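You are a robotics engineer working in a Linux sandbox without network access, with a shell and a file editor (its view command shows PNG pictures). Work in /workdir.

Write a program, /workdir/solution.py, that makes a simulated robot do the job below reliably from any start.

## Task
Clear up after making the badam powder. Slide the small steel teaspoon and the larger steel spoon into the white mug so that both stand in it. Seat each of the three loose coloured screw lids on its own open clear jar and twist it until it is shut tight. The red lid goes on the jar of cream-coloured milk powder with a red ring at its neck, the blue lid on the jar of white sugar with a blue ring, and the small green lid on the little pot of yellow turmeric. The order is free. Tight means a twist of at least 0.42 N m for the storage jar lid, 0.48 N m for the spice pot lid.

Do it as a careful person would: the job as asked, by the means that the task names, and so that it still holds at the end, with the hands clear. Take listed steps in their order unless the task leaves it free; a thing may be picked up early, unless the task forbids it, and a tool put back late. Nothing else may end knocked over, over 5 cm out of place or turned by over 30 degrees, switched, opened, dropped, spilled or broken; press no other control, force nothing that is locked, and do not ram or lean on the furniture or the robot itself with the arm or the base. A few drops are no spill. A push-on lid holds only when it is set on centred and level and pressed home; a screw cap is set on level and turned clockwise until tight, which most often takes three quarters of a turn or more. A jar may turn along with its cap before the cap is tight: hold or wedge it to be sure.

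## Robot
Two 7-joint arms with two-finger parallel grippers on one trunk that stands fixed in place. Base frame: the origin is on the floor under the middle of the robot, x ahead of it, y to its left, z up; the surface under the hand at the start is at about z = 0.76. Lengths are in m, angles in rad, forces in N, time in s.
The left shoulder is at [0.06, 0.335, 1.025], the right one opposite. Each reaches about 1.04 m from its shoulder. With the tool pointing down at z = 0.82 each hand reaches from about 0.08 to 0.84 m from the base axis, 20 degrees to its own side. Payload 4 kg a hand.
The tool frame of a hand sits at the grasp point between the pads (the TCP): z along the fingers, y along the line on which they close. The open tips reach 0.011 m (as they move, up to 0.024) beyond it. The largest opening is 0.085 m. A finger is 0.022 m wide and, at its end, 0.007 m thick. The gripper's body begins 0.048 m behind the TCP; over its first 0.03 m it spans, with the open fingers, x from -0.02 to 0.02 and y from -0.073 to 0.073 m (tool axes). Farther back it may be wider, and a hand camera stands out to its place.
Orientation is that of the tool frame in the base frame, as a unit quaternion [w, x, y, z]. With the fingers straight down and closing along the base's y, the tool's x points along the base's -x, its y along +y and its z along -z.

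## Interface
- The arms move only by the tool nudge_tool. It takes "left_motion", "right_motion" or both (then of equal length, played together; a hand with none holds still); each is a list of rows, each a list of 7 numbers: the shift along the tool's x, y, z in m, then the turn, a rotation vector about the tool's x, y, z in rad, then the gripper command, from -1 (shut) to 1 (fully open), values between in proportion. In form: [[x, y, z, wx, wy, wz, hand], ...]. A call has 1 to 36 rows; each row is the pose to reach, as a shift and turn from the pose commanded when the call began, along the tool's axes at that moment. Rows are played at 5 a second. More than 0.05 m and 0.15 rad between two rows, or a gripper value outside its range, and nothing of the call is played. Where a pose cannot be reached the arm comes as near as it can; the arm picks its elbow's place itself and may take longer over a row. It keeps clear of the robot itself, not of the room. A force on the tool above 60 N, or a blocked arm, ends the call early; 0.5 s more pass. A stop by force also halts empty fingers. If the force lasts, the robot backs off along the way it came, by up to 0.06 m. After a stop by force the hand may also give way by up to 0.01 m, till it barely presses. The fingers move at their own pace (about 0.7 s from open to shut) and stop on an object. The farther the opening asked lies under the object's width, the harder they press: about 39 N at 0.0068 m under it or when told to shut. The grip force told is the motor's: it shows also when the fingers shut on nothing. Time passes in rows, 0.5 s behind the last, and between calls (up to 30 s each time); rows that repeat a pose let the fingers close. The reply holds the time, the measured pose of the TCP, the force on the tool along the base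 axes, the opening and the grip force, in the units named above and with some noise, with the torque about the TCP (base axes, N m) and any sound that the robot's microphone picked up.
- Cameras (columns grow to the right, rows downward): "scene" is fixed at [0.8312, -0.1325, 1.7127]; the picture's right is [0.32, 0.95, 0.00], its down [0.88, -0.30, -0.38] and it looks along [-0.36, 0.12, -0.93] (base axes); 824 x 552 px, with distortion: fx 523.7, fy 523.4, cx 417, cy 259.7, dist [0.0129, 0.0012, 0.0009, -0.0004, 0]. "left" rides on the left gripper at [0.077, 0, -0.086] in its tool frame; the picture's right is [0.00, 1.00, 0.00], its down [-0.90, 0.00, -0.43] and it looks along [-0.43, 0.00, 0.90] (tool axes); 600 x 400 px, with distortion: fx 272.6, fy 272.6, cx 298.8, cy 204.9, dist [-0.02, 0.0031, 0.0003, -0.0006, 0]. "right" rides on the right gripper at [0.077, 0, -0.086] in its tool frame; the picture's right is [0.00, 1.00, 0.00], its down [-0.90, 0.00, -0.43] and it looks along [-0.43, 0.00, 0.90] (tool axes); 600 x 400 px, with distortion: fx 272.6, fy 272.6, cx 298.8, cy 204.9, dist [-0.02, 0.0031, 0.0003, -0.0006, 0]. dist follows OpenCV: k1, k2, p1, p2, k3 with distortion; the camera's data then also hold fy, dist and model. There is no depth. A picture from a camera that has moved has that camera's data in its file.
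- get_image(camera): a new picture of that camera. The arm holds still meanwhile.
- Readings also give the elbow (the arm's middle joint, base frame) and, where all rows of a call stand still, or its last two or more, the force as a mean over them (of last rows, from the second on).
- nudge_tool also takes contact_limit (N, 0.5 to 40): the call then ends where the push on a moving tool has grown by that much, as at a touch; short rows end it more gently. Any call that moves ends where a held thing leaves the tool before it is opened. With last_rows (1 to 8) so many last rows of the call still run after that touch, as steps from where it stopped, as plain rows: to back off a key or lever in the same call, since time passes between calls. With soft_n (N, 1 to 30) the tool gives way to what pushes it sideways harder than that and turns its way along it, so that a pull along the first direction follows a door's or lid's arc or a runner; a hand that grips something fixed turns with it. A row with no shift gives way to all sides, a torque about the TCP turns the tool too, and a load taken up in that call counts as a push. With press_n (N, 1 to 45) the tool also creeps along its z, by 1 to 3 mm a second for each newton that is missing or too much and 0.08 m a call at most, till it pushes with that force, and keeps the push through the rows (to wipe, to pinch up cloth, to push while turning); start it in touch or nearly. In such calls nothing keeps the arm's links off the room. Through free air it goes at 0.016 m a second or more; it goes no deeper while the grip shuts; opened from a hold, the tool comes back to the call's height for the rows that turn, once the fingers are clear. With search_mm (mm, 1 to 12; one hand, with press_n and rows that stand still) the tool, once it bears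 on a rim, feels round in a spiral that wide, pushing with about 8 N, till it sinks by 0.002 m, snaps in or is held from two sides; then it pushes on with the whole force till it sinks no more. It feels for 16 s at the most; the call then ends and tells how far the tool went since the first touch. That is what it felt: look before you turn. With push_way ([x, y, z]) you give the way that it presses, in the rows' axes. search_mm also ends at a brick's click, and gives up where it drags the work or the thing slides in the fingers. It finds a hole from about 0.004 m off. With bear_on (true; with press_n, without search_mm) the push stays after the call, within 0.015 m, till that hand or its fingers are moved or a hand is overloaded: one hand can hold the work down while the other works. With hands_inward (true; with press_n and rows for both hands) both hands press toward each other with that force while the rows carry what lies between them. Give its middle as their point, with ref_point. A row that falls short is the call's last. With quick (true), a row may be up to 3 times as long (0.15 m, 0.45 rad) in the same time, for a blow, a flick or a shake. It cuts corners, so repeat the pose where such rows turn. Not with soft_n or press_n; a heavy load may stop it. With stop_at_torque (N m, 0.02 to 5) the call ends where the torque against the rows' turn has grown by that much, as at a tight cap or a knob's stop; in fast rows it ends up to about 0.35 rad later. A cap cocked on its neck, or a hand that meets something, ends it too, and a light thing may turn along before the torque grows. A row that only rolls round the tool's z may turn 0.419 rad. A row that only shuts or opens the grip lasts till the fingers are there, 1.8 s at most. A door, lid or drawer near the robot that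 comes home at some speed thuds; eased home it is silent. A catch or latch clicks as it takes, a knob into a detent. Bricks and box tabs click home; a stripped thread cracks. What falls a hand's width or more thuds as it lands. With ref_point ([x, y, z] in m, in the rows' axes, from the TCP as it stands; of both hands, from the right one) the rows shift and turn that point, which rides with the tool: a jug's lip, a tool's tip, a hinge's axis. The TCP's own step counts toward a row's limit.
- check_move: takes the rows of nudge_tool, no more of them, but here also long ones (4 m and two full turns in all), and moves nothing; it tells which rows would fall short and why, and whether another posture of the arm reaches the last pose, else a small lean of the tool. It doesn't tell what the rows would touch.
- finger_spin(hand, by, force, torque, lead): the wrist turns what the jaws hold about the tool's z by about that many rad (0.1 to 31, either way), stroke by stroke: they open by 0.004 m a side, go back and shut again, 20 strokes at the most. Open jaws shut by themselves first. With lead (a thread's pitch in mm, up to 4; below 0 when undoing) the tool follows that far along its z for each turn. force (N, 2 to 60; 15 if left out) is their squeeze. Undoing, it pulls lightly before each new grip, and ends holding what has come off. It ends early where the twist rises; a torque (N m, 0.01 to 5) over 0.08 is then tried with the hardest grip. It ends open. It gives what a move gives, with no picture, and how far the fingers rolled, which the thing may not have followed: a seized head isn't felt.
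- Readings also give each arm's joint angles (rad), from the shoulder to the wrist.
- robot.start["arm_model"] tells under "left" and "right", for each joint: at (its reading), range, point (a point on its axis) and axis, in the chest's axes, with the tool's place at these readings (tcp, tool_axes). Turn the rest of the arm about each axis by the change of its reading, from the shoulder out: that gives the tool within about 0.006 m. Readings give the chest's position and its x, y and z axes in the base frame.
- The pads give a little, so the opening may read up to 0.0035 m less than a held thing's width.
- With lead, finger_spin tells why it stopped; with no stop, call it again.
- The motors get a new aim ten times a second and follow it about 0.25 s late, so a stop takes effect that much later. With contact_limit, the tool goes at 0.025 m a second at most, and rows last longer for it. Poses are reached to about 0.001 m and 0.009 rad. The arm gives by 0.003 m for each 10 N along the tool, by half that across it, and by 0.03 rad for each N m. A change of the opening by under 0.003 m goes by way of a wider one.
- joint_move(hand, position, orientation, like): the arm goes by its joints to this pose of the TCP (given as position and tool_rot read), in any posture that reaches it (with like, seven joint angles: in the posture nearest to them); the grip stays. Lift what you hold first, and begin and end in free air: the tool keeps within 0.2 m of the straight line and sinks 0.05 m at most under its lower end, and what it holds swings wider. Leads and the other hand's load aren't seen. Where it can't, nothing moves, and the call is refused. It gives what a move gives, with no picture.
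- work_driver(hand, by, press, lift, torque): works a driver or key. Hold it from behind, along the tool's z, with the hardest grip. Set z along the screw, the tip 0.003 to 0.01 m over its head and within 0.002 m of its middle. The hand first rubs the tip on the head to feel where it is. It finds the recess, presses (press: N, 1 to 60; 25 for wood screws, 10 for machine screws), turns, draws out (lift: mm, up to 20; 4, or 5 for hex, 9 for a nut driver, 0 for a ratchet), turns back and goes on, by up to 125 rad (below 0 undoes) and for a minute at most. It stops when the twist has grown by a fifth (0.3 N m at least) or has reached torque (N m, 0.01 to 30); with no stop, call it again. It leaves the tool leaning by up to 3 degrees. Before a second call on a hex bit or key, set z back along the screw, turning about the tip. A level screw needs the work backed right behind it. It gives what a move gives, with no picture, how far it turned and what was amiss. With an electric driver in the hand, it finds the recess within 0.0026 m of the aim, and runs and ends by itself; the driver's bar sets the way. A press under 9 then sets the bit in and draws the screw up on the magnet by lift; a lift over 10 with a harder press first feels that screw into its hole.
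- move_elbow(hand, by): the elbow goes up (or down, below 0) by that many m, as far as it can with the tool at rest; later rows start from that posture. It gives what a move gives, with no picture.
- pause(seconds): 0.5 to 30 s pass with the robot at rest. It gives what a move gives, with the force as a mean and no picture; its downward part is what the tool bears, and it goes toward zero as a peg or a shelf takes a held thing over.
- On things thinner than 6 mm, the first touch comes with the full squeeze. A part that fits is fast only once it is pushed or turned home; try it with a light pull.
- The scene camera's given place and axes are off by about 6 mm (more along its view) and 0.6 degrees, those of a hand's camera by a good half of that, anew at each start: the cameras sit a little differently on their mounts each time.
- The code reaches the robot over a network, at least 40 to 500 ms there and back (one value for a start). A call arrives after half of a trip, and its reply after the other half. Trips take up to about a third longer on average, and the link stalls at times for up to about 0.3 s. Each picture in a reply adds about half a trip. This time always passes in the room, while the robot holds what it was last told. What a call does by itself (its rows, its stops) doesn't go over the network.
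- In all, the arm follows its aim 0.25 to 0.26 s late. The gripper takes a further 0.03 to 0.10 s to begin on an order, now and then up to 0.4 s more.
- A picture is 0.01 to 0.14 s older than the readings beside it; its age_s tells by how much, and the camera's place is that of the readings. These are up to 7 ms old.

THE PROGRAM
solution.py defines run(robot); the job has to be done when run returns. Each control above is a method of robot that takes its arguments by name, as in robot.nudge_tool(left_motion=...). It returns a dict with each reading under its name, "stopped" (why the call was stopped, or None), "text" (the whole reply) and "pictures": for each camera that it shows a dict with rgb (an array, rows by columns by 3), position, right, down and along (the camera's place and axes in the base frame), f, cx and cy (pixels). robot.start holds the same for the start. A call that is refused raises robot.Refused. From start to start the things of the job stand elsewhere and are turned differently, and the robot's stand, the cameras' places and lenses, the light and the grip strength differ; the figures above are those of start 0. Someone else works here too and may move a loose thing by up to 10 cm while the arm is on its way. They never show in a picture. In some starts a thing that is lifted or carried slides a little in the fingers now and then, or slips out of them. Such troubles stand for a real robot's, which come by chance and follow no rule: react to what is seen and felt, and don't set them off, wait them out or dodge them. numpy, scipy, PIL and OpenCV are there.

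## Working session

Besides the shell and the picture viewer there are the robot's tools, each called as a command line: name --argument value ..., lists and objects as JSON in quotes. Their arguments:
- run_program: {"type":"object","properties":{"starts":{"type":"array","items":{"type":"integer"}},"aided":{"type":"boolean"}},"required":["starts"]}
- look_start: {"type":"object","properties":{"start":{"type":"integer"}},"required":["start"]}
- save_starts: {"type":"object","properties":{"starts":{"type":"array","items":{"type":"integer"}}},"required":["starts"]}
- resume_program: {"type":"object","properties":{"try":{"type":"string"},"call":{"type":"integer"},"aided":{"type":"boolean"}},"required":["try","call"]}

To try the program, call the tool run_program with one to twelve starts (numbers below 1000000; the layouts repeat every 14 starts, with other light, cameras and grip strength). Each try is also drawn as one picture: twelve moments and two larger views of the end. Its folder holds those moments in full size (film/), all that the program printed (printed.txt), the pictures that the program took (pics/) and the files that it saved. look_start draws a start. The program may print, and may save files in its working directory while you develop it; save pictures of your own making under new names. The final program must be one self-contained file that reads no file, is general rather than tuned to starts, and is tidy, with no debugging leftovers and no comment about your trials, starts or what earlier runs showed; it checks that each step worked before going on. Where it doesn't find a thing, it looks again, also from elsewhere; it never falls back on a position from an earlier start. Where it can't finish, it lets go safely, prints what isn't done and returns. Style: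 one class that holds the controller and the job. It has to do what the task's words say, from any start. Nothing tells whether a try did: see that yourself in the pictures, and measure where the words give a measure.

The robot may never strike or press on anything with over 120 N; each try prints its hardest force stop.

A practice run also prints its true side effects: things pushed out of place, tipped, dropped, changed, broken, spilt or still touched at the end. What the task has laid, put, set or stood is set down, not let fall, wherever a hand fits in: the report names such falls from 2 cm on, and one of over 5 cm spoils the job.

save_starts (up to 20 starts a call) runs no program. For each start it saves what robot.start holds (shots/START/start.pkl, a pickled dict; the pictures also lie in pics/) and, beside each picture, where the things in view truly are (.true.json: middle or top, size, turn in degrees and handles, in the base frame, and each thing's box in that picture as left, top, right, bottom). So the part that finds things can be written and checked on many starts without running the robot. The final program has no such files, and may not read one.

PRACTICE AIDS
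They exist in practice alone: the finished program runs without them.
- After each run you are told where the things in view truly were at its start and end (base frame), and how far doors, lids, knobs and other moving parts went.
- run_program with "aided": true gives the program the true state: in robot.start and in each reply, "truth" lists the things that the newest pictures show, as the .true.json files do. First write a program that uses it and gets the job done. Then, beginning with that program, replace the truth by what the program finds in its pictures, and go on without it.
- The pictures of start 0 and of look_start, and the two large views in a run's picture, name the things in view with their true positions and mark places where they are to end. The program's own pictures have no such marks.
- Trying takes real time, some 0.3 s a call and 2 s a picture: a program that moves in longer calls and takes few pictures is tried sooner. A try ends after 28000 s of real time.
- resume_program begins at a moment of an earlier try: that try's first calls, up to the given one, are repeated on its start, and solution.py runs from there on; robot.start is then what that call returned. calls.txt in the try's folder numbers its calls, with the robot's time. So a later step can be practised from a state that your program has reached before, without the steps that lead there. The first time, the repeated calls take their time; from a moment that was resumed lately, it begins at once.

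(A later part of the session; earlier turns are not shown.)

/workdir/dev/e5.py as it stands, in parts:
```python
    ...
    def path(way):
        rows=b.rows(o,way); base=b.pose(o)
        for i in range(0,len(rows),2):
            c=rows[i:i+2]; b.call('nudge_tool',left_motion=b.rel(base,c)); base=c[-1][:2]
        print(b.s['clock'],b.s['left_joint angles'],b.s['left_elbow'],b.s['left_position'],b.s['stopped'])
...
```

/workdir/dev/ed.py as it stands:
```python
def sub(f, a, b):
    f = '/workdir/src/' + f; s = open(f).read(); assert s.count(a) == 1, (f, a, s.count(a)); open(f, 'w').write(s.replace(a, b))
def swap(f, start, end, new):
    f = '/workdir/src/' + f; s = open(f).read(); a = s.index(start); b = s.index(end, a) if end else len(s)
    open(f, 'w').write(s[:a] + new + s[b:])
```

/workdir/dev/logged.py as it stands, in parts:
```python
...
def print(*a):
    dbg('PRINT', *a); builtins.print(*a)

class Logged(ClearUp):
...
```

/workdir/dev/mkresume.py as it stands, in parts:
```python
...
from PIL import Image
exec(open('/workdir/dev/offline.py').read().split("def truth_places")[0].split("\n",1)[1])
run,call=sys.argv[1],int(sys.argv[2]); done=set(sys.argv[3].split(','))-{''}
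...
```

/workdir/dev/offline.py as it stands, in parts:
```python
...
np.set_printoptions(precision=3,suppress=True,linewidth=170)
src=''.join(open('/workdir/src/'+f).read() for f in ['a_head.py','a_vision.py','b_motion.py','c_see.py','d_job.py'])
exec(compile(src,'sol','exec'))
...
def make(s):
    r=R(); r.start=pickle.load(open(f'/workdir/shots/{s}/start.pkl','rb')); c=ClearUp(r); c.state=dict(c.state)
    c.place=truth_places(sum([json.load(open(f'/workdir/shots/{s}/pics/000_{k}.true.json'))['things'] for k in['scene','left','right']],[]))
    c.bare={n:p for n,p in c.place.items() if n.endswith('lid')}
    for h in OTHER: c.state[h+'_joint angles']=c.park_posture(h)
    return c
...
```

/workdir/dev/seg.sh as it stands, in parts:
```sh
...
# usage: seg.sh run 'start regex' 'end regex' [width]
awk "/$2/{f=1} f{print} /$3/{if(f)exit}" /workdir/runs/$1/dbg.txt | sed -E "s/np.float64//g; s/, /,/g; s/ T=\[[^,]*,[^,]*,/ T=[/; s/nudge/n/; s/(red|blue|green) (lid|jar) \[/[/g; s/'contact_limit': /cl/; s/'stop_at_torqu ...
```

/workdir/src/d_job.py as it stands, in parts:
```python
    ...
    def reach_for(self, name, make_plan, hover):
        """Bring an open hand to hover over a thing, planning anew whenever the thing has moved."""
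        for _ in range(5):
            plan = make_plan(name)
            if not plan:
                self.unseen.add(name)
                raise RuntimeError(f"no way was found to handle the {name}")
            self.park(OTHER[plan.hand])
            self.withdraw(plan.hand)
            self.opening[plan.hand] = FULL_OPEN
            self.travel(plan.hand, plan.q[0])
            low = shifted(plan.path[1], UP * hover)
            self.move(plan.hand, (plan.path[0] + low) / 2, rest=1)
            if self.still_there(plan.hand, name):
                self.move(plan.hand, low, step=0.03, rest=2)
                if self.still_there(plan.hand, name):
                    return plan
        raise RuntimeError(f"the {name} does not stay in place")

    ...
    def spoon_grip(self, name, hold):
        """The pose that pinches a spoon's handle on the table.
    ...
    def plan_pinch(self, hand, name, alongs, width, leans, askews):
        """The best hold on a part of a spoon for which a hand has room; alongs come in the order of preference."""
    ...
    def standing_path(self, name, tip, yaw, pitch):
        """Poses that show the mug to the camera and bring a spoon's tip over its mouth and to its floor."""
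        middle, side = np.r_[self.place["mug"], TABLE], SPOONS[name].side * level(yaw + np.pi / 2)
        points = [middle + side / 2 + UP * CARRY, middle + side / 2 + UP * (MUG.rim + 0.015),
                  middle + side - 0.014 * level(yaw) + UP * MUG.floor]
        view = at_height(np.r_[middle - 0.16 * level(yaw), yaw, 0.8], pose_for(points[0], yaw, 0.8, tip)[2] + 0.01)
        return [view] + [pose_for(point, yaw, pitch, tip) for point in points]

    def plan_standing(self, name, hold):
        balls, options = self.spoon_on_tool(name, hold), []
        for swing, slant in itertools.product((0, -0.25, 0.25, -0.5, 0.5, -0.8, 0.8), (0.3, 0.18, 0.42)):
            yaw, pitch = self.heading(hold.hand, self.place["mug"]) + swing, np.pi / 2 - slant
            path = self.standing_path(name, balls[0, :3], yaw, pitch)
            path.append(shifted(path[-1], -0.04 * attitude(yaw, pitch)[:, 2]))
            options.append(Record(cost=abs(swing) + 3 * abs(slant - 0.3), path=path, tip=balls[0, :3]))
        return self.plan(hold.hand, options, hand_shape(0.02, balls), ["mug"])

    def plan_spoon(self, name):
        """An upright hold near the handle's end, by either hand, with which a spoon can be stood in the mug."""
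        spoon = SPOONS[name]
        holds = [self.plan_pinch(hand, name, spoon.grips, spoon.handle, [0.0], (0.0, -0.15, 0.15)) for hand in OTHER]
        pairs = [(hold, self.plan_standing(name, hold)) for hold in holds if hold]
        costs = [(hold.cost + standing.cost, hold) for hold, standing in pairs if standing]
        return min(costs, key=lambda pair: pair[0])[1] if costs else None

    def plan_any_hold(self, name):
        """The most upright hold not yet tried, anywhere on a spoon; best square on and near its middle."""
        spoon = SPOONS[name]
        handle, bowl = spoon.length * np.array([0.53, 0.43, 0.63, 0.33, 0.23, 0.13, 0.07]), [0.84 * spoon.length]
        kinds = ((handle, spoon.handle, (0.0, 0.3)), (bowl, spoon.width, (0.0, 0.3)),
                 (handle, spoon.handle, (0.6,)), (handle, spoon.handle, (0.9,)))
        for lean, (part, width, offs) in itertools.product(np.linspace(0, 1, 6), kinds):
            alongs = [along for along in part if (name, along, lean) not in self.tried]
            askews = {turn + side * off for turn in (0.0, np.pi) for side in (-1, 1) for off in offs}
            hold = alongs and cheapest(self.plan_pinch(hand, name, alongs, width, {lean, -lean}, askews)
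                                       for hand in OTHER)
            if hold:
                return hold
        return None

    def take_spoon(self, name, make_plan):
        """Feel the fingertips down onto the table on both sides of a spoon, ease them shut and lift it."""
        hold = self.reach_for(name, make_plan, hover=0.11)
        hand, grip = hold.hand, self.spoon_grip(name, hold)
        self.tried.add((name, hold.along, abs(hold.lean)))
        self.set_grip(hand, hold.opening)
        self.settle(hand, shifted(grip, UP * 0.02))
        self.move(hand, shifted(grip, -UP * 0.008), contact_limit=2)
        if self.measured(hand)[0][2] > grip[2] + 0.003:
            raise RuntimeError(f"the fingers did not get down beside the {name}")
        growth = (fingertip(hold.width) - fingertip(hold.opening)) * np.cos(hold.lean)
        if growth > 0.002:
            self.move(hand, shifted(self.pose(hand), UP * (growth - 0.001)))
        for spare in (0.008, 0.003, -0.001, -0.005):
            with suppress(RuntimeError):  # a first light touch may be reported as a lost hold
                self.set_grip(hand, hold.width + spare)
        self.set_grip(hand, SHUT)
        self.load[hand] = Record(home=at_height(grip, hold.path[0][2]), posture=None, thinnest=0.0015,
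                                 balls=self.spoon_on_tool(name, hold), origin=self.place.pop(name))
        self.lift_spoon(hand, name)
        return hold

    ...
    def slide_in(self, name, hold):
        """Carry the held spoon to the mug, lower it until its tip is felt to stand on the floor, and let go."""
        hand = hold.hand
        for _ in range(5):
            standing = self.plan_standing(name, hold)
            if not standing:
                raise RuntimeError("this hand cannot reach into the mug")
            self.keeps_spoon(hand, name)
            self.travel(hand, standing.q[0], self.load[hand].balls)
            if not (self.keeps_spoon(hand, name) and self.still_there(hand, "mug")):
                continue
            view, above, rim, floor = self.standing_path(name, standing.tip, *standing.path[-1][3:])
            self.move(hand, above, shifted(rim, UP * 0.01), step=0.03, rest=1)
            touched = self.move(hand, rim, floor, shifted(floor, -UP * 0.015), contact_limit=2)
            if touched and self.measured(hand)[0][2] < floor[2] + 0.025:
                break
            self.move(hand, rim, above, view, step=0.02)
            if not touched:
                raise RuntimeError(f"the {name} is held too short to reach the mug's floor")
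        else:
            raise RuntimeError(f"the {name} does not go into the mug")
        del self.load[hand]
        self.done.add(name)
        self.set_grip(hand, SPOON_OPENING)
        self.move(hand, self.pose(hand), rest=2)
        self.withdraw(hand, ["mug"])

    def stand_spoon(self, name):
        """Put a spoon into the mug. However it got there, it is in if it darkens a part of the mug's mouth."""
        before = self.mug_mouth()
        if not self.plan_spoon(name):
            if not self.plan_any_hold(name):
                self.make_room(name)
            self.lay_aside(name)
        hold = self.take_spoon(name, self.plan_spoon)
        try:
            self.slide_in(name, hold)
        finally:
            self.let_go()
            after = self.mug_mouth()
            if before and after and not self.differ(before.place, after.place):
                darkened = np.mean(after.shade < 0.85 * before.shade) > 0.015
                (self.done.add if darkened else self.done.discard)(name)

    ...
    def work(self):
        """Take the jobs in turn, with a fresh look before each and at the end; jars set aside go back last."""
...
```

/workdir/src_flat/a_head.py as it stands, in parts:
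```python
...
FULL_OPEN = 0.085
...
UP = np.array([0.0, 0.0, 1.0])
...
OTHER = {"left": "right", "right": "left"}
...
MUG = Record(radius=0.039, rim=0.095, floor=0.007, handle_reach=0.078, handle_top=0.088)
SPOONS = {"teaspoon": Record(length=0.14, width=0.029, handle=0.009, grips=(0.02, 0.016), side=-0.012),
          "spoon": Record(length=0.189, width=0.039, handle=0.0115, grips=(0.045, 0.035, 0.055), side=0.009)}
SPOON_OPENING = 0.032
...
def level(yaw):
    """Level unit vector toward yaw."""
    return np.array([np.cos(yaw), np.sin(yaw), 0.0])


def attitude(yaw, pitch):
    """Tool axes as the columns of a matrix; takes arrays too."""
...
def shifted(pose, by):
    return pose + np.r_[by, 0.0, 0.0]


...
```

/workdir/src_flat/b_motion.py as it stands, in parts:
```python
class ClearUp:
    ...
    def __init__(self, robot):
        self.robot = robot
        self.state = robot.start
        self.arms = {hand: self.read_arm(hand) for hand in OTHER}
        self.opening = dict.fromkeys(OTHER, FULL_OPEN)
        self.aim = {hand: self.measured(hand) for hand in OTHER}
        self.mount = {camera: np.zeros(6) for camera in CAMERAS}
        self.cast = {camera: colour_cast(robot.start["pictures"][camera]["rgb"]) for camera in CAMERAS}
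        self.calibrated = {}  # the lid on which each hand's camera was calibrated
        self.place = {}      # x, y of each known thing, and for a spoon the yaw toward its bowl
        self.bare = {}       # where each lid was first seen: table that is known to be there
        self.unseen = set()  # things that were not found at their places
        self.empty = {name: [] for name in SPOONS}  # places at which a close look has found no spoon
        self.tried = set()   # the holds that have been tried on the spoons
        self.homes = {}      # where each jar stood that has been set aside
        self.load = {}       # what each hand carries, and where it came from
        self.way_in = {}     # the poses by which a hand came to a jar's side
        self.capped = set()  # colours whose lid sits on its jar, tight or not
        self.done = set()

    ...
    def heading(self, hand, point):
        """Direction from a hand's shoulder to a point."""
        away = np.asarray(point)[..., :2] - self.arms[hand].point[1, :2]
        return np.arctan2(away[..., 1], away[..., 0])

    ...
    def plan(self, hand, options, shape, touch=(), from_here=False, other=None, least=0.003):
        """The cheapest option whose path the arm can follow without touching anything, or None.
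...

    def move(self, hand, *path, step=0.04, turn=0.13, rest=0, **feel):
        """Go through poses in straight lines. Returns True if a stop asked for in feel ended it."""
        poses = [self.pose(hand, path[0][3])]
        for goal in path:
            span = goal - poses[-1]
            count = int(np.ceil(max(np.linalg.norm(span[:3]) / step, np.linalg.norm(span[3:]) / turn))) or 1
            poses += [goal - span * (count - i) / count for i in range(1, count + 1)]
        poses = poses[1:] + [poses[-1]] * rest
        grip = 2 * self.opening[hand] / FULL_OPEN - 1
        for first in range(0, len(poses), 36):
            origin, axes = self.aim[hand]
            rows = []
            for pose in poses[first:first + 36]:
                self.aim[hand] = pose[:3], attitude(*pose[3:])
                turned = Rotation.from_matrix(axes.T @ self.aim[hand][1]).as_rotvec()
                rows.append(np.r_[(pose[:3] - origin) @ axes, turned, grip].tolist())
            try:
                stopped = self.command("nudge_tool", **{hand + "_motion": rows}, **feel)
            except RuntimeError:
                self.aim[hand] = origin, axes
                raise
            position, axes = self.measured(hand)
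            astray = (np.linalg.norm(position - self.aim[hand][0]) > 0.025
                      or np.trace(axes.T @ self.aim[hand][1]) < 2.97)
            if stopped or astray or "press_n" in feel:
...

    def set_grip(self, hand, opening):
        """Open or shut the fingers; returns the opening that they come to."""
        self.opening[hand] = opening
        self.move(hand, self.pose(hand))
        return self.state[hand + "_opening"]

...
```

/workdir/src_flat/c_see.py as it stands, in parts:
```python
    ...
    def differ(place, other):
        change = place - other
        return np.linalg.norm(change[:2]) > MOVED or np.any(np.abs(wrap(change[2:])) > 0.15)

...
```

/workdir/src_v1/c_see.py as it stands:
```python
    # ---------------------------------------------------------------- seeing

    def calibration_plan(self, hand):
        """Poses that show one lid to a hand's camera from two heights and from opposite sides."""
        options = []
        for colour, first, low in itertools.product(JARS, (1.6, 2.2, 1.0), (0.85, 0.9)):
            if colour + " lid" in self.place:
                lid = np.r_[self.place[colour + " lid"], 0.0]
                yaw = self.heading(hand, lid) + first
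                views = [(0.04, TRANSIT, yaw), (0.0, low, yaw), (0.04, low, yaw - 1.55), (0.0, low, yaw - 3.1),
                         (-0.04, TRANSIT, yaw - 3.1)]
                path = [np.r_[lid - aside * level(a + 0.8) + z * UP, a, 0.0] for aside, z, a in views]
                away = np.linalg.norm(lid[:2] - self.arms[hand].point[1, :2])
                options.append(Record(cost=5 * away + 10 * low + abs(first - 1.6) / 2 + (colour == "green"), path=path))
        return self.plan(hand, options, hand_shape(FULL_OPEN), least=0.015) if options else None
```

```bash
cd /workdir/dev; cat ed.py; cat > /tmp/e1.py <<'E'
import sys; sys.path.insert(0,'/workdir/dev')
from ed import *
A,B,D='a_head.py','b_motion.py','d_job.py'
import os
def P(f): return f
sub(A,'grips=(0.02, 0.016), side=-0.012)','grips=(0.042, 0.034, 0.02), side=-0.01)')
sub(A,'grips=(0.045, 0.035, 0.055), side=0.009)','grips=(0.062, 0.05, 0.035), side=0.009)')
sub(B,"        self.tried = set()   # the holds that have been tried on the spoons\n",
      "        self.tried = {name: [] for name in SPOONS}  # the holds tried on each spoon, and where it lay\n")
sub(B,'''        poses = poses[1:] + [poses[-1]] * rest
        grip = 2 * self.opening[hand] / FULL_OPEN - 1
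        for first in range(0, len(poses), 36):
            origin, axes = self.aim[hand]
            rows = []
            for pose in poses[first:first + 36]:
                self.aim[hand] = pose[:3], attitude(*pose[3:])
                turned = Rotation.from_matrix(axes.T @ self.aim[hand][1]).as_rotvec()
                rows.append(np.r_[(pose[:3] - origin) @ axes, turned, grip].tolist())
''','''        aims = self.levelling(hand) + [(pose[:3], attitude(*pose[3:])) for pose in poses[1:] + [poses[-1]] * rest]
        grip = 2 * self.opening[hand] / FULL_OPEN - 1
        for first in range(0, len(aims), 36):
            origin, axes = self.aim[hand]
            rows = []
            for aim in aims[first:first + 36]:
                turned = Rotation.from_matrix(axes.T @ aim[1]).as_rotvec()
                rows.append(np.r_[(aim[0] - origin) @ axes, turned, grip].tolist())
                self.aim[hand] = aim
''')
sub(B,'''    def move(self, hand, *path''','''    def levelling(self, hand):
        """The aims that bring the fingers' line back to level where a stop has left it aslant."""
        position, axes = self.aim[hand]
        turn = Rotation.from_matrix(axes.T @ attitude(*self.pose(hand)[3:])).as_rotvec()
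        count = int(np.ceil(np.linalg.norm(turn) / 0.1 - 0.2))
        return [(position, axes @ Rotation.from_rotvec(turn * (i + 1) / count).as_matrix()) for i in range(count)]

    def move(self, hand, *path''')
sub(B,'''    def set_grip(self''','''    def sink(self, hand, pose):
        """Go down to a pose slowly, in case something that is not known stands in the way."""
        if self.move(hand, pose, rest=2, contact_limit=5):
            raise RuntimeError(f"something stands in the {hand} hand's way")

    def set_grip(self''')
sub(D,"self.move(plan.hand, (plan.path[0] + low) / 2, rest=1)","self.sink(plan.hand, (plan.path[0] + low) / 2)")
sub(D,"self.move(plan.hand, low, step=0.03, rest=2)","self.sink(plan.hand, low)")
sub(D,"middle + side - 0.014 * level(yaw) + UP * MUG.floor]","middle + side - 0.017 * level(yaw) + UP * MUG.floor]")
sub(D,'''            path.append(shifted(path[-1], -0.04 * attitude(yaw, pitch)[:, 2]))
''','''            path[-1][2] += 0.012  # the last bit is felt
            path.append(shifted(path[-1], -0.04 * attitude(yaw, pitch)[:, 2]))
''')
swap(D,'    def plan_spoon(self, name):','    def plan_any_hold(','''    def plan_spoon(self, name):
        """An upright hold on the handle, by either hand, with which a spoon can be stood in the mug.

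        The farther from its end, the higher the handle arches and the deeper it lies in the fingers.
        """
        spoon = SPOONS[name]
        for along in spoon.grips:
            holds = [self.plan_pinch(hand, name, [along], spoon.handle, [0.0], (0.0, -0.15, 0.15)) for hand in OTHER]
            pairs = [(hold, self.plan_standing(name, hold)) for hold in holds if hold]
            costs = [(hold.cost + standing.cost, hold) for hold, standing in pairs if standing]
            if costs:
                return min(costs, key=lambda pair: pair[0])[1]
        return None

    def tried_here(self, name):
        """How far along and with what lean a spoon has been tried where it now lies."""
        return [hold for hold, place in self.tried[name] if not self.differ(place, self.place[name])]

''')
sub(D,"if (name, along, lean) not in self.tried]","if (along, lean) not in self.tried_here(name)]")
sub(D,'''        hold = self.reach_for(name, make_plan, hover=0.11)
        hand, grip = hold.hand, self.spoon_grip(name, hold)
        self.tried.add((name, hold.along, abs(hold.lean)))
        self.set_grip(hand, hold.opening)
''','''        def plan_and_note(name):
            hold = make_plan(name)
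            if hold:
                self.tried[name].append(((hold.along, abs(hold.lean)), self.place[name]))
            return hold

        hold = self.reach_for(name, plan_and_note, hover=0.11)
        hand, grip = hold.hand, self.spoon_grip(name, hold)
        self.set_grip(hand, hold.opening)
        self.sink(hand, shifted(grip, UP * 0.02))
''')
sub(D,'''        self.set_grip(hand, SPOON_OPENING)
        self.move(hand, self.pose(hand), rest=2)
''','''        self.move(hand, shifted(self.pose(hand), UP * 0.001))
        self.set_grip(hand, SPOONS[name].handle + 0.01)
        self.move(hand, shifted(self.pose(hand), UP * 0.012), step=0.004)
        self.set_grip(hand, SPOON_OPENING)
''')
sub(D,"        if not self.plan_spoon(name):\n","        if len(self.tried_here(name)) >= 2 or not self.plan_spoon(name):\n")
E
python3 /tmp/e1.py; cd ..; diff -r src_bak7 src | head -20; sed -n '/def stand_spoon/,/the whole job/p' src/d_job.py
```

```text
def sub(f, a, b):
    f = '/workdir/src/' + f; s = open(f).read(); assert s.count(a) == 1, (f, a, s.count(a)); open(f, 'w').write(s.replace(a, b))
def swap(f, start, end, new):
    f = '/workdir/src/' + f; s = open(f).read(); a = s.index(start); b = s.index(end, a) if end else len(s)
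    open(f, 'w').write(s[:a] + new + s[b:])
diff -r src_bak7/a_head.py src/a_head.py
41,42c41,42
< SPOONS = {"teaspoon": Record(length=0.14, width=0.029, handle=0.009, grips=(0.02, 0.016), side=-0.012),
<           "spoon": Record(length=0.189, width=0.039, handle=0.0115, grips=(0.045, 0.035, 0.055), side=0.009)}
---
> SPOONS = {"teaspoon": Record(length=0.14, width=0.029, handle=0.009, grips=(0.042, 0.034, 0.02), side=-0.01),
>           "spoon": Record(length=0.189, width=0.039, handle=0.0115, grips=(0.062, 0.05, 0.035), side=0.009)}
diff -r src_bak7/b_motion.py src/b_motion.py
17c17
<         self.tried = set()   # the holds that have been tried on the spoons
---
>         self.tried = {name: [] for name in SPOONS}  # the holds tried on each spoon, and where it lay
189a190,196
>     def levelling(self, hand):
>         """The aims that bring the fingers' line back to level where a stop has left it aslant."""
>         position, axes = self.aim[hand]
>         turn = Rotation.from_matrix(axes.T @ attitude(*self.pose(hand)[3:])).as_rotvec()
>         count = int(np.ceil(np.linalg.norm(turn) / 0.1 - 0.2))
>         return [(position, axes @ Rotation.from_rotvec(turn * (i + 1) / count).as_matrix()) for i in range(count)]
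> 
    def stand_spoon(self, name):
        """Put a spoon into the mug. However it got there, it is in if it darkens a part of the mug's mouth."""
        before = self.mug_mouth()
        if len(self.tried_here(name)) >= 2 or not self.plan_spoon(name):
            if not self.plan_any_hold(name):
                self.make_room(name)
            self.lay_aside(name)
        hold = self.take_spoon(name, self.plan_spoon)
        try:
            self.slide_in(name, hold)
        finally:
            self.let_go()
            after = self.mug_mouth()
            if before and after and not self.differ(before.place, after.place):
                darkened = np.mean(after.shade < 0.85 * before.shade) > 0.015
                (self.done.add if darkened else self.done.discard)(name)

    # --------------------------------------------------------- the whole job
```

```bash
cd /workdir/dev; cat > /tmp/e2.py <<'E'
import sys; sys.path.insert(0,'/workdir/dev')
from ed import *
A,B,D='a_head.py','b_motion.py','d_job.py'
sub(B,"count = int(np.ceil(np.linalg.norm(turn) / 0.1 - 0.2))","count = int(np.linalg.norm(turn) / 0.07)")
sub(D,'''        self.move(hand, shifted(self.pose(hand), UP * 0.001))
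        self.set_grip(hand, SPOONS[name].handle + 0.01)
        self.move(hand, shifted(self.pose(hand), UP * 0.012), step=0.004)
        self.set_grip(hand, SPOON_OPENING)
''','''        self.set_grip(hand, SPOONS[name].handle + 0.011)
        self.move(hand, shifted(self.pose(hand), UP * 0.012), step=0.004, rest=1)
''')
E
python3 /tmp/e2.py; ./build.sh; cat offline.py; nproc
```

```text
built 1565
import sys,json,pickle,time,numpy as np
np.set_printoptions(precision=3,suppress=True,linewidth=170)
src=''.join(open('/workdir/src/'+f).read() for f in ['a_head.py','a_vision.py','b_motion.py','c_see.py','d_job.py'])
exec(compile(src,'sol','exec'))
def truth_places(things):
    P={}; J=sorted({tuple(t['centre'][:2]) for t in things if t['name']=='storage jar'},key=lambda p:p[1]); L=sorted({tuple(t['centre'][:2]) for t in things if t['name']=='storage jar lid'},key=lambda p:p[1])
    P['red jar'],P['blue jar']=np.array(J[0]),np.array(J[-1]); P['red lid'],P['blue lid']=np.array(L[0]),np.array(L[-1])
    for t in things:
        if t['name']=='spice pot': P['green jar']=np.array(t['centre'][:2])
        if t['name']=='spice pot lid': P['green lid']=np.array(t['centre'][:2])
        if t['name']=='mug' and 'top' in t: P['mug']=np.array(t['top'][:2])
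        if t['name'] in SPOONS: P[t['name']]=np.r_[t['centre'][:2],np.radians(t['yaw'])]
    return P
class R:
    class Refused(Exception): pass
def make(s):
    r=R(); r.start=pickle.load(open(f'/workdir/shots/{s}/start.pkl','rb')); c=ClearUp(r); c.state=dict(c.state)
    c.place=truth_places(sum([json.load(open(f'/workdir/shots/{s}/pics/000_{k}.true.json'))['things'] for k in['scene','left','right']],[]))
    c.bare={n:p for n,p in c.place.items() if n.endswith('lid')}
    for h in OTHER: c.state[h+'_joint angles']=c.park_posture(h)
    return c
def trial(c,verbose=True):
    bad=[]
    for job in ["red","blue","teaspoon","spoon","green"]:
        t=time.time()
        if job in JARS:
            p=c.plan_lid(job+' lid')
            if p:
                hy=wrap(p.hold.path[-1][3]-c.heading(p.hold.hand,p.hold.path[-1]))
                if verbose: print(f'  {job:8} {p.hand:5} cost {p.cost:.2f} gap {p.gap:.3f} pitch {p.pitch} sweep {p.sweep} sw {p.swivel} minj4 {p.q[:,3].min():.2f} | hold cost {p.hold.cost:.2f} gap {p.hold.gap:.3f} swing {hy:.2f} pitch {p.hold.path[-1][4]:.2f} {p.hold.path[0][4]:.2f} sw {p.hold.swivel} maxj4 {p.hold.q[:,3].max():.2f} j6 {p.hold.q[:,5].min():.2f} t {time.time()-t:.1f}')
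                del c.place[job+' lid']; c.done.add(job); c.capped.add(job)
        else:
            p=c.plan_spoon(job)
            if not p:
                p=c.plan_any_hold(job)
                if p:
                    if verbose: print(f'  {job:8} {p.hand:5} ASIDE cost {p.cost:.2f} gap {p.gap:.3f} along {p.along:.3f} lean {p.lean} askew {p.askew:.2f} t {time.time()-t:.1f}')
                    del c.place[job]; c.done.add(job)
            else:
                s=c.plan_standing(job,p)
                if verbose: print(f'  {job:8} {p.hand:5} cost {p.cost:.2f} gap {p.gap:.3f} along {p.along} lean {p.lean} askew {p.askew} j7 {p.q[-1,6]:.2f} | stand cost {s.cost:.2f} gap {s.gap:.3f} swing {s.path[0][3]-c.heading(p.hand,c.place["mug"]):.2f} pitch {s.path[0][4]:.2f} t {time.time()-t:.1f}')
                del c.place[job]; c.done.add(job)
        if not p:
            bad.append(job)
            if verbose: print('  ',job,'NO PLAN',round(time.time()-t,1))
    return bad
if __name__=='__main__':
    for s in map(int,sys.argv[1:]):
        c=make(s); print(s,c.joints('left')); trial(c)
2
```

```bash
cd /workdir/dev; cat > /tmp/o1.py <<'E'
import sys; sys.path.insert(0,'/workdir/dev')
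from offline import *
from multiprocessing import Pool
def one(s):
    c=make(s); out=f'{s}'
    for j in ('red','blue'): del c.place[j+' lid']; c.done.add(j); c.capped.add(j)
    for job in SPOONS:
        t=time.time(); p=c.plan_spoon(job)
        if p:
            st=c.plan_standing(job,p); out+=f' | {job} {p.hand} {p.along} gap {p.gap:.3f} stand gap {st.gap:.3f} slant {np.pi/2-st.path[-1][4]:.2f} sw {st.path[0][3]-c.heading(p.hand,c.place["mug"]):.2f} t{time.time()-t:.1f}'
        else: out+=f' | {job} ASIDE t{time.time()-t:.1f}'
        del c.place[job]; c.done.add(job)
    return out
if __name__=='__main__':
    with Pool(2) as p: print('\n'.join(p.map(one,range(14))))
E
OMP_NUM_THREADS=1 timeout 400 python3 /tmp/o1.py
```

```text
0 | teaspoon ASIDE t0.3 | spoon left 0.062 gap 0.035 stand gap 0.035 slant 0.30 sw 0.00 t0.4
1 | teaspoon left 0.042 gap 0.041 stand gap 0.011 slant 0.42 sw 0.25 t0.6 | spoon left 0.062 gap 0.042 stand gap 0.018 slant 0.30 sw 0.25 t0.3
2 | teaspoon right 0.042 gap 0.041 stand gap 0.012 slant 0.30 sw 0.00 t0.4 | spoon left 0.062 gap 0.042 stand gap 0.035 slant 0.30 sw 0.00 t0.3
3 | teaspoon left 0.042 gap 0.040 stand gap 0.012 slant 0.30 sw 0.00 t0.4 | spoon left 0.062 gap 0.042 stand gap 0.035 slant 0.30 sw 0.00 t0.2
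4 | teaspoon left 0.042 gap 0.041 stand gap 0.012 slant 0.30 sw 0.00 t0.4 | spoon left 0.062 gap 0.042 stand gap 0.035 slant 0.30 sw 0.00 t0.3
5 | teaspoon right 0.042 gap 0.041 stand gap 0.012 slant 0.30 sw 0.00 t0.4 | spoon ASIDE t0.2
6 | teaspoon left 0.042 gap 0.041 stand gap 0.012 slant 0.30 sw 0.00 t0.4 | spoon left 0.062 gap 0.042 stand gap 0.035 slant 0.30 sw 0.00 t0.3
7 | teaspoon left 0.042 gap 0.041 stand gap 0.012 slant 0.30 sw 0.25 t0.5 | spoon left 0.062 gap 0.042 stand gap 0.032 slant 0.30 sw 0.00 t0.2
8 | teaspoon left 0.042 gap 0.041 stand gap 0.011 slant 0.42 sw 0.00 t0.3 | spoon right 0.062 gap 0.042 stand gap 0.035 slant 0.30 sw 0.00 t0.3
9 | teaspoon left 0.042 gap 0.041 stand gap 0.012 slant 0.42 sw 0.00 t0.5 | spoon right 0.062 gap 0.042 stand gap 0.028 slant 0.30 sw -0.50 t0.4
10 | teaspoon left 0.042 gap 0.041 stand gap 0.012 slant 0.30 sw 0.00 t0.4 | spoon left 0.062 gap 0.042 stand gap 0.032 slant 0.30 sw 0.00 t0.3
11 | teaspoon right 0.042 gap 0.041 stand gap 0.012 slant 0.30 sw 0.80 t0.4 | spoon right 0.062 gap 0.042 stand gap 0.017 slant 0.30 sw 0.80 t0.3
12 | teaspoon right 0.042 gap 0.041 stand gap 0.010 slant 0.30 sw 0.00 t0.3 | spoon left 0.062 gap 0.042 stand gap 0.035 slant 0.30 sw -0.25 t0.3
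13 | teaspoon left 0.042 gap 0.041 stand gap 0.012 slant 0.30 sw 0.00 t0.3 | spoon left 0.062 gap 0.042 stand gap 0.035 slant 0.30 sw 0.00 t0.2
```

```bash
cd /workdir/dev; cat > /tmp/e3.py <<'E'
import sys; sys.path.insert(0,'/workdir/dev')
from ed import *
A,B,D='a_head.py','b_motion.py','d_job.py'
sub(D,"middle + side - 0.017 * level(yaw) + UP * MUG.floor]","middle + side - 0.058 * np.cos(pitch) * level(yaw) + UP * MUG.floor]")
E
python3 /tmp/e3.py; cat > /tmp/sp.py <<'E'


def run(robot):
    global JOBS
    c = Logged(robot)
    JOBS = ("teaspoon", "spoon") if c.true['mug']['centre'][1] < 0.12 else ("spoon", "teaspoon")
    c.work()
E
./build.sh dev/logged.py /tmp/sp.py
```

```text
built 1675
```

run_program --starts '[1,8,11,7]' --aided true

```text
start 1: the program ran to its end; ended at 219 s after 86 calls; force stops 0; side effects: none; picture: runs/047_start1/film.png
truly, at the start (base frame, m): teaspoon middle [0.476, -0.055, 0.767], turned 87.0 degrees; mug top [0.859, 0.166, 0.767], turned 19.0 degrees; spoon middle [0.481, 0.276, 0.769], turned 79.0 degrees; storage jar middle [0.72, 0.05, 0.821], turned -90.0 degrees; storage jar middle [0.73, 0.25, 0.821], turned -90.0 degrees; spice pot middle [0.689, -0.115, 0.804], turned 107.0 degrees; storage jar lid middle [0.55, -0.07, 0.767], turned -90.0 degrees; spice pot lid middle [0.6, -0.22, 0.767], turned -90.0 degrees; storage jar lid middle [0.58, 0.35, 0.767], turned -90.0 degrees
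truly, at the end (base frame, m): teaspoon middle [0.871, 0.157, 0.826], turned -173.0 degrees; mug top [0.86, 0.166, 0.767], turned 17.0 degrees; spoon middle [0.889, 0.174, 0.845], turned 174.0 degrees; storage jar middle [0.72, 0.05, 0.821], turned -90.0 degrees; storage jar middle [0.73, 0.25, 0.821], turned -90.0 degrees; spice pot middle [0.689, -0.115, 0.804], turned 107.0 degrees; storage jar lid middle [0.58, 0.35, 0.767], turned -90.0 degrees
truly, parts that move: kitchen scale tare button slides from 0 (shut) to 2 (open) mm: -0 at the start, -0 to -0 on the way, -0 at the end; dial turns from 0 (shut) to 355 (open) degrees: 0 at the start, 0 to 0 on the way, 0 at the end

start 8: the program ran to its end; ended at 204 s after 90 calls; force stops 0; side effects: none; picture: runs/047_start8/film.png
truly, at the start (base frame, m): teaspoon middle [0.414, 0.218, 0.767], turned -175.0 degrees; mug top [0.838, 0.169, 0.767], turned 152.0 degrees; spoon middle [0.385, 0.051, 0.769], turned -49.0 degrees; storage jar middle [0.62, 0.0, 0.821], turned -90.0 degrees; storage jar middle [0.63, 0.2, 0.821], turned -90.0 degrees; spice pot middle [0.559, -0.173, 0.804], turned 162.0 degrees; storage jar lid middle [0.48, 0.3, 0.767], turned -90.0 degrees; storage jar lid middle [0.45, -0.12, 0.767], turned -90.0 degrees; spice pot lid middle [0.5, -0.27, 0.767], turned -90.0 degrees; mug middle [0.822, 0.177, 0.807], turned 152.0 degrees; big grinder jar lid middle [0.671, -0.346, 0.78], turned -70.0 degrees
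truly, at the end (base frame, m): teaspoon middle [0.84, 0.153, 0.828], turned 152.0 degrees; spoon middle [0.864, 0.18, 0.843], turned -168.0 degrees; storage jar middle [0.62, 0.0, 0.821], turned -90.0 degrees; storage jar middle [0.63, 0.2, 0.821], turned -90.0 degrees; spice pot middle [0.559, -0.173, 0.804], turned 162.0 degrees; storage jar lid middle [0.48, 0.3, 0.767], turned -90.0 degrees; spice pot lid middle [0.5, -0.27, 0.767], turned -90.0 degrees
truly, parts that move: dial turns from 0 (shut) to 355 (open) degrees: 0 at the start, 0 to 0 on the way, 0 at the end; kitchen scale tare button slides from 0 (shut) to 2 (open) mm: -0 at the start, -0 to -0 on the way, -0 at the end

start 11: the program ran to its end; ended at 302 s after 119 calls; force stops 0; side effects: none; picture: runs/047_start11/film.png
truly, at the start (base frame, m): teaspoon middle [0.414, 0.007, 0.767], turned 23.0 degrees; mug top [0.735, 0.179, 0.767], turned -75.0 degrees; spoon middle [0.411, 0.103, 0.769], turned 176.0 degrees; storage jar middle [0.62, 0.0, 0.821], turned -90.0 degrees; storage jar middle [0.63, 0.2, 0.821], turned -90.0 degrees; spice pot middle [0.678, -0.183, 0.804], turned -56.0 degrees; storage jar lid middle [0.45, -0.12, 0.767], turned -90.0 degrees; spice pot lid middle [0.5, -0.27, 0.767], turned -90.0 degrees; storage jar lid middle [0.48, 0.3, 0.767], turned -90.0 degrees; big grinder jar lid middle [0.671, -0.346, 0.78], turned -70.0 degrees; mug middle [0.74, 0.162, 0.807], turned -75.0 degrees
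truly, at the end (base frame, m): teaspoon middle [0.749, 0.19, 0.827], turned -89.0 degrees; mug top [0.735, 0.18, 0.767], turned -77.0 degrees; spoon middle [0.738, 0.211, 0.845], turned -116.0 degrees; storage jar middle [0.62, 0.0, 0.821], turned -90.0 degrees; storage jar middle [0.63, 0.2, 0.821], turned -90.0 degrees; spice pot middle [0.678, -0.183, 0.804], turned -56.0 degrees; storage jar lid middle [0.48, 0.3, 0.767], turned -90.0 degrees; spice pot lid middle [0.5, -0.27, 0.767], turned -90.0 degrees; dial middle [0.67, -0.525, 0.808], turned to 0.0 degrees (shut 0.0, open 355.0)
truly, parts that move: dial turns from 0 (shut) to 355 (open) degrees: 0 at the start, 0 to 0 on the way, 0 at the end; kitchen scale tare button slides from 0 (shut) to 2 (open) mm: -0 at the start, -0 to -0 on the way, -0 at the end
Setback: the right hand stopped short: stopped in row 8 (right hand): the held thing left the tool; the commanded pose is now the measured one.

start 7: the program ran to its end; ended at 274 s after 111 calls; force stops 0; side effects: none; picture: runs/047_start7/film.png
truly, at the start (base frame, m): teaspoon middle [0.469, 0.084, 0.767], turned 106.0 degrees; mug top [0.906, 0.189, 0.767], turned 154.0 degrees; spoon middle [0.5, 0.2, 0.769], turned 0.0 degrees; storage jar middle [0.67, 0.05, 0.821], turned -90.0 degrees; storage jar middle [0.68, 0.25, 0.821], turned -90.0 degrees; spice pot middle [0.662, -0.135, 0.804], turned 25.0 degrees; storage jar lid middle [0.5, -0.07, 0.767], turned -90.0 degrees; spice pot lid middle [0.55, -0.22, 0.767], turned -90.0 degrees; storage jar lid middle [0.53, 0.35, 0.767], turned -90.0 degrees; big grinder jar lid middle [0.721, -0.296, 0.78], turned -70.0 degrees
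truly, at the end (base frame, m): teaspoon middle [0.919, 0.179, 0.827], turned -170.0 degrees; mug top [0.907, 0.191, 0.767], turned 155.0 degrees; spoon middle [0.938, 0.193, 0.846], turned 162.0 degrees; storage jar middle [0.67, 0.05, 0.821], turned -90.0 degrees; storage jar middle [0.68, 0.25, 0.821], turned -90.0 degrees; spice pot middle [0.662, -0.135, 0.804], turned 25.0 degrees; storage jar lid middle [0.53, 0.35, 0.767], turned -90.0 degrees; spice pot lid middle [0.55, -0.22, 0.767], turned -90.0 degrees
truly, parts that move: kitchen scale tare button slides from 0 (shut) to 2 (open) mm: -0 at the start, -0 to -0 on the way, -0 at the end
Setback: the fingers missed the spoon.
```

```bash
cd /workdir; for s in 1 8 11 7; do echo "##### $s"; sed -E 's/ T=\[[^]]*\]//; s/ p=\[ *[-0-9.]+ +[-0-9.]+ +([-0-9.]+) *\]/ z=\1/; s/np.float64//g' runs/047_start$s/dbg.txt | grep -A2 -E "pi=1.*contact_limit|=== spoon|PRINT|STOP" | grep -vE "spot|picture|^--|darker" | cut -c1-215; done
```

```text
##### 1
=== spoon spoon
[50] 135.6 nudge l z=0.8898 y=0.04 pi=1.26 F=[-0.1, -0.2, 0.9] o=0.0103 g=28.5 {'contact_limit': 2} | spoon [0.872, 0.176, 0.856] y178.0 t72 in[-31.  -0.  15.] | mug [0.859, 0.166, 0.767] y19.0 t0 stop
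[51] 136.8 nudge l z=0.8899 y=0.04 pi=1.26 F=[-0.4, 0.1, -0.8] o=0.0228 g=0.1  | spoon [0.887, 0.171, 0.844] y174.0 t56 | mug [0.859, 0.166, 0.767] y19.0 t0
[52] 138.7 nudge l z=0.904 y=0.04 pi=1.26 F=[-0.9, 0.4, -0.3] o=0.0228 g=0.1  | spoon [0.887, 0.171, 0.844] y174.0 t56 | mug [0.859, 0.166, 0.767] y19.0 t0
=== spoon teaspoon
[79] 206.3 nudge l z=0.8682 y=0.05 pi=1.15 F=[0.3, 0.2, 0.4] o=0.0084 g=13.6 {'contact_limit': 2} | teaspoon [0.871, 0.157, 0.836] y-177.0 t65 in[-28.   0.  17.] | mug [0.859, 0.166, 0.767] y19.0 t0 stop
[80] 207.6 nudge l z=0.8687 y=0.05 pi=1.15 F=[-1.1, 1.5, -0.1] o=0.0202 g=0.0  | teaspoon [0.87, 0.156, 0.826] y-173.0 t59 | mug [0.86, 0.166, 0.767] y18.0 t0
[81] 209.4 nudge l z=0.8807 y=0.05 pi=1.15 F=[-0.2, 0.2, -0.4] o=0.0205 g=0.0  | teaspoon [0.871, 0.157, 0.826] y-173.0 t59 | mug [0.86, 0.166, 0.767] y17.0 t0
##### 8
=== spoon spoon
[53] 134.4 nudge r z=0.8864 y=0.58 pi=1.27 F=[0.4, 0.1, -0.1] o=0.0101 g=28.0 {'contact_limit': 2} | spoon [0.847, 0.183, 0.856] y-144.0 t71 in[-27.   1.  14.] | mug [0.838, 0.169, 0.767] y152.0 t0 stop
[54] 135.8 nudge r z=0.8874 y=0.58 pi=1.27 F=[0.4, -0.5, 0.3] o=0.0227 g=0.1  | spoon [0.857, 0.189, 0.843] y-145.0 t55 | mug [0.838, 0.169, 0.767] y152.0 t0
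[55] 137.4 nudge r z=0.9002 y=0.58 pi=1.28 F=[0.4, -0.6, 0.5] o=0.0227 g=0.1  | spoon [0.857, 0.189, 0.843] y-145.0 t55 | mug [0.838, 0.169, 0.767] y152.0 t0
=== spoon teaspoon
[82] 192.4 nudge l z=0.8734 y=-0.71 pi=1.27 F=[-0.5, -1.0, 0.2] o=0.0082 g=19.6 {'contact_limit': 2} | teaspoon [0.833, 0.155, 0.84] y141.0 t71 in[-30.   0.  16.] | mug [0.838, 0.169, 0.767] y152.0 t0 stop
[83] 193.8 nudge l z=0.8737 y=-0.71 pi=1.27 F=[-1.0, 0.1, 1.6] o=0.0203 g=0.1  | teaspoon [0.84, 0.153, 0.828] y152.0 t63 | mug [0.838, 0.169, 0.767] y152.0 t0
[84] 195.4 nudge l z=0.884 y=-0.71 pi=1.27 F=[0.7, -0.1, 0.0] o=0.0203 g=0.1  | teaspoon [0.84, 0.153, 0.828] y152.0 t63 | mug [0.838, 0.169, 0.767] y152.0 t0
##### 11
=== spoon spoon
[50] 131.2 nudge r z=0.8939 y=0.65 pi=1.27 F=[0.2, 0.5, 0.7] o=0.0106 g=37.2 {'contact_limit': 2} | spoon [0.746, 0.198, 0.859] y-138.0 t78 in[-31.   1.  20.] | mug [0.735, 0.179, 0.767] y-75.0 t0 stop
[51] 132.7 nudge r z=0.8938 y=0.65 pi=1.27 F=[-0.2, 0.1, -0.6] o=0.0232 g=0.0  | spoon [0.753, 0.199, 0.843] y-143.0 t56 | mug [0.735, 0.179, 0.767] y-75.0 t0
[52] 134.5 nudge r z=0.9065 y=0.65 pi=1.27 F=[-0.9, 0.4, 1.0] o=0.0232 g=0.2  | spoon [0.753, 0.199, 0.843] y-143.0 t56 | mug [0.735, 0.179, 0.767] y-75.0 t0
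=== spoon teaspoon
[74] 183.9 nudge r z=0.9626 y=-2.76 pi=-0.01 F=[-0.3, -0.1, 3.7] o=0.0002 g=31.1  | teaspoon [0.402, 0.001, 0.767] y21.0 t3 in[ 17.   7. 195.] | mug [0.735, 0.179, 0.767] y-75.0 t0 STOP stopped in row 8 (right hand)
PRINT Setback: the right hand stopped short: stopped in row 8 (right hand): the held thing left the tool; the commanded pose is now the measured one.
[75] 185.4 nudge r z=0.9596 y=-2.76 pi=-0.00 F=[0.3, -0.4, 0.3] o=0.02 g=0.1  | teaspoon [0.402, 0.001, 0.767] y21.0 t3 | mug [0.735, 0.179, 0.767] y-75.0 t0
[76] 186.9 nudge r z=1.0001 y=-2.76 pi=-0.00 F=[-0.2, 0.2, 0.0] o=0.02 g=0.0  | teaspoon [0.402, 0.001, 0.767] y21.0 t3 | mug [0.735, 0.179, 0.767] y-75.0 t0
=== spoon teaspoon
[100] 253.9 nudge r z=0.9023 y=1.45 pi=1.27 F=[0.6, 0.7, -0.3] o=0.0079 g=30.1 {'contact_limit': 2} | teaspoon [0.746, 0.195, 0.873] y-94.0 t75 in[-25.   1.  19.] | mug [0.735, 0.179, 0.767] y-75.0 t0 stop
[101] 257.9 nudge r z=1.0129 y=1.45 pi=0.80 F=[-0.7, 0.8, -0.7] o=0.0079 g=30.1  | teaspoon [0.715, 0.016, 0.982] y-96.0 t48 in[-25.   1.  19.] | mug [0.735, 0.179, 0.767] y-75.0 t0
[104] 265.3 nudge r z=0.9037 y=1.45 pi=1.27 F=[0.2, -0.9, -0.4] o=0.0079 g=30.6 {'contact_limit': 2} | teaspoon [0.744, 0.194, 0.875] y-94.0 t74 in[-25.   1.  17.] | mug [0.735, 0.179, 0.767] y-75.0 t0 stop
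[105] 269.3 nudge r z=1.0116 y=1.45 pi=0.80 F=[0.8, 0.9, -0.3] o=0.0079 g=30.5  | teaspoon [0.716, 0.017, 0.98] y-96.0 t50 in[-25.   1.  20.] | mug [0.735, 0.179, 0.767] y-75.0 t0
[108] 276.6 nudge r z=0.9067 y=1.45 pi=1.27 F=[-0.1, -1.1, 0.3] o=0.0079 g=29.6 {'contact_limit': 2} | teaspoon [0.745, 0.196, 0.877] y-93.0 t76 in[-25.   1.  19.] | mug [0.735, 0.179, 0.767] y-75.0 t0 stop
[109] 280.8 nudge r z=1.0109 y=1.45 pi=0.80 F=[-0.7, 0.5, -0.6] o=0.0079 g=29.8  | teaspoon [0.713, 0.018, 0.98] y-96.0 t50 in[-24.   0.  19.] | mug [0.735, 0.179, 0.767] y-75.0 t0
[112] 289.9 nudge r z=0.8632 y=1.45 pi=1.27 F=[0.9, 0.1, 0.7] o=0.0079 g=29.9 {'contact_limit': 2} | teaspoon [0.747, 0.19, 0.834] y-95.0 t75 in[-25.   0.  19.] | mug [0.735, 0.179, 0.767] y-75.0 t0 stop
[113] 291.1 nudge r z=0.8632 y=1.45 pi=1.27 F=[-1.1, 0.5, -0.8] o=0.0197 g=0.0  | teaspoon [0.749, 0.19, 0.827] y-89.0 t60 | mug [0.735, 0.179, 0.767] y-76.0 t0
[114] 292.9 nudge r z=0.8751 y=1.45 pi=1.27 F=[0.2, 0.1, 0.4] o=0.0197 g=0.0  | teaspoon [0.749, 0.19, 0.827] y-89.0 t60 | mug [0.735, 0.18, 0.767] y-77.0 t0
##### 7
=== spoon spoon
PRINT Setback: the fingers missed the spoon.
[45] 115.8 nudge l z=0.7986 y=-3.14 pi=-0.00 F=[0.1, 0.4, 0.2] o=0.0199 g=0.0  | spoon [0.529, 0.259, 0.769] y-3.0 t14 | mug [0.906, 0.189, 0.767] y154.0 t0
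[46] 117.1 nudge l z=0.8367 y=-3.14 pi=-0.00 F=[-0.3, -0.2, 0.5] o=0.0199 g=0.1  | spoon [0.529, 0.259, 0.769] y-3.0 t14 | mug [0.906, 0.189, 0.767] y154.0 t0
=== spoon spoon
[70] 186.6 nudge l z=0.8906 y=-0.17 pi=1.27 F=[0.2, -0.7, 0.1] o=0.0026 g=21.5 {'contact_limit': 2} | spoon [0.924, 0.201, 0.858] y141.0 t98 in[-30.  -4.  14.] | mug [0.906, 0.191, 0.767] y156.0 t0 stop
[71] 188.1 nudge l z=0.892 y=-0.17 pi=1.27 F=[-0.2, -0.6, 0.4] o=0.0228 g=0.1  | spoon [0.932, 0.185, 0.843] y154.0 t56 | mug [0.906, 0.191, 0.767] y156.0 t0
[72] 189.8 nudge l z=0.9045 y=-0.17 pi=1.27 F=[0.4, -0.6, -0.5] o=0.0228 g=0.1  | spoon [0.932, 0.185, 0.843] y154.0 t56 | mug [0.906, 0.191, 0.767] y156.0 t0
=== spoon teaspoon
[99] 247.9 nudge l z=0.8928 y=0.07 pi=1.27 F=[-0.3, -0.6, -0.2] o=0.0086 g=25.8 {'contact_limit': 2} | teaspoon [0.918, 0.18, 0.861] y-173.0 t70 in[-28.   0.  16.] | mug [0.906, 0.191, 0.767] y156.0 t0 stop
[100] 252.0 nudge l z=1.0136 y=0.08 pi=0.80 F=[0.4, -0.2, 0.0] o=0.0086 g=26.3  | teaspoon [0.738, 0.178, 0.982] y-175.0 t43 in[-29.   1.  16.] | mug [0.906, 0.191, 0.767] y156.0 t0
[101] 253.1 joint l z=1.011 y=0.08 pi=0.80 F=[-0.1, 0.7, 0.2] o=0.0086 g=25.9  dq=0.00 | teaspoon [0.738, 0.178, 0.98] y-175.0 t43 in[-28.   0.  16.] | mug [0.906, 0.191, 0.767] y156.0 t0
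[104] 261.8 nudge l z=0.8645 y=0.09 pi=1.27 F=[1.0, -0.7, 0.4] o=0.0086 g=25.6 {'contact_limit': 2} | teaspoon [0.915, 0.178, 0.833] y-172.0 t71 in[-28.   1.  16.] | mug [0.906, 0.191, 0.767] y156.0 t0 stop
[105] 263.3 nudge l z=0.8645 y=0.09 pi=1.27 F=[-0.7, 1.3, 1.1] o=0.02 g=0.1  | teaspoon [0.919, 0.178, 0.827] y-171.0 t60 | mug [0.907, 0.191, 0.767] y155.0 t0
[106] 265.0 nudge l z=0.8747 y=0.08 pi=1.27 F=[0.4, -0.3, -0.7] o=0.02 g=0.1  | teaspoon [0.919, 0.179, 0.827] y-170.0 t60 | mug [0.907, 0.191, 0.767] y155.0 t0
```

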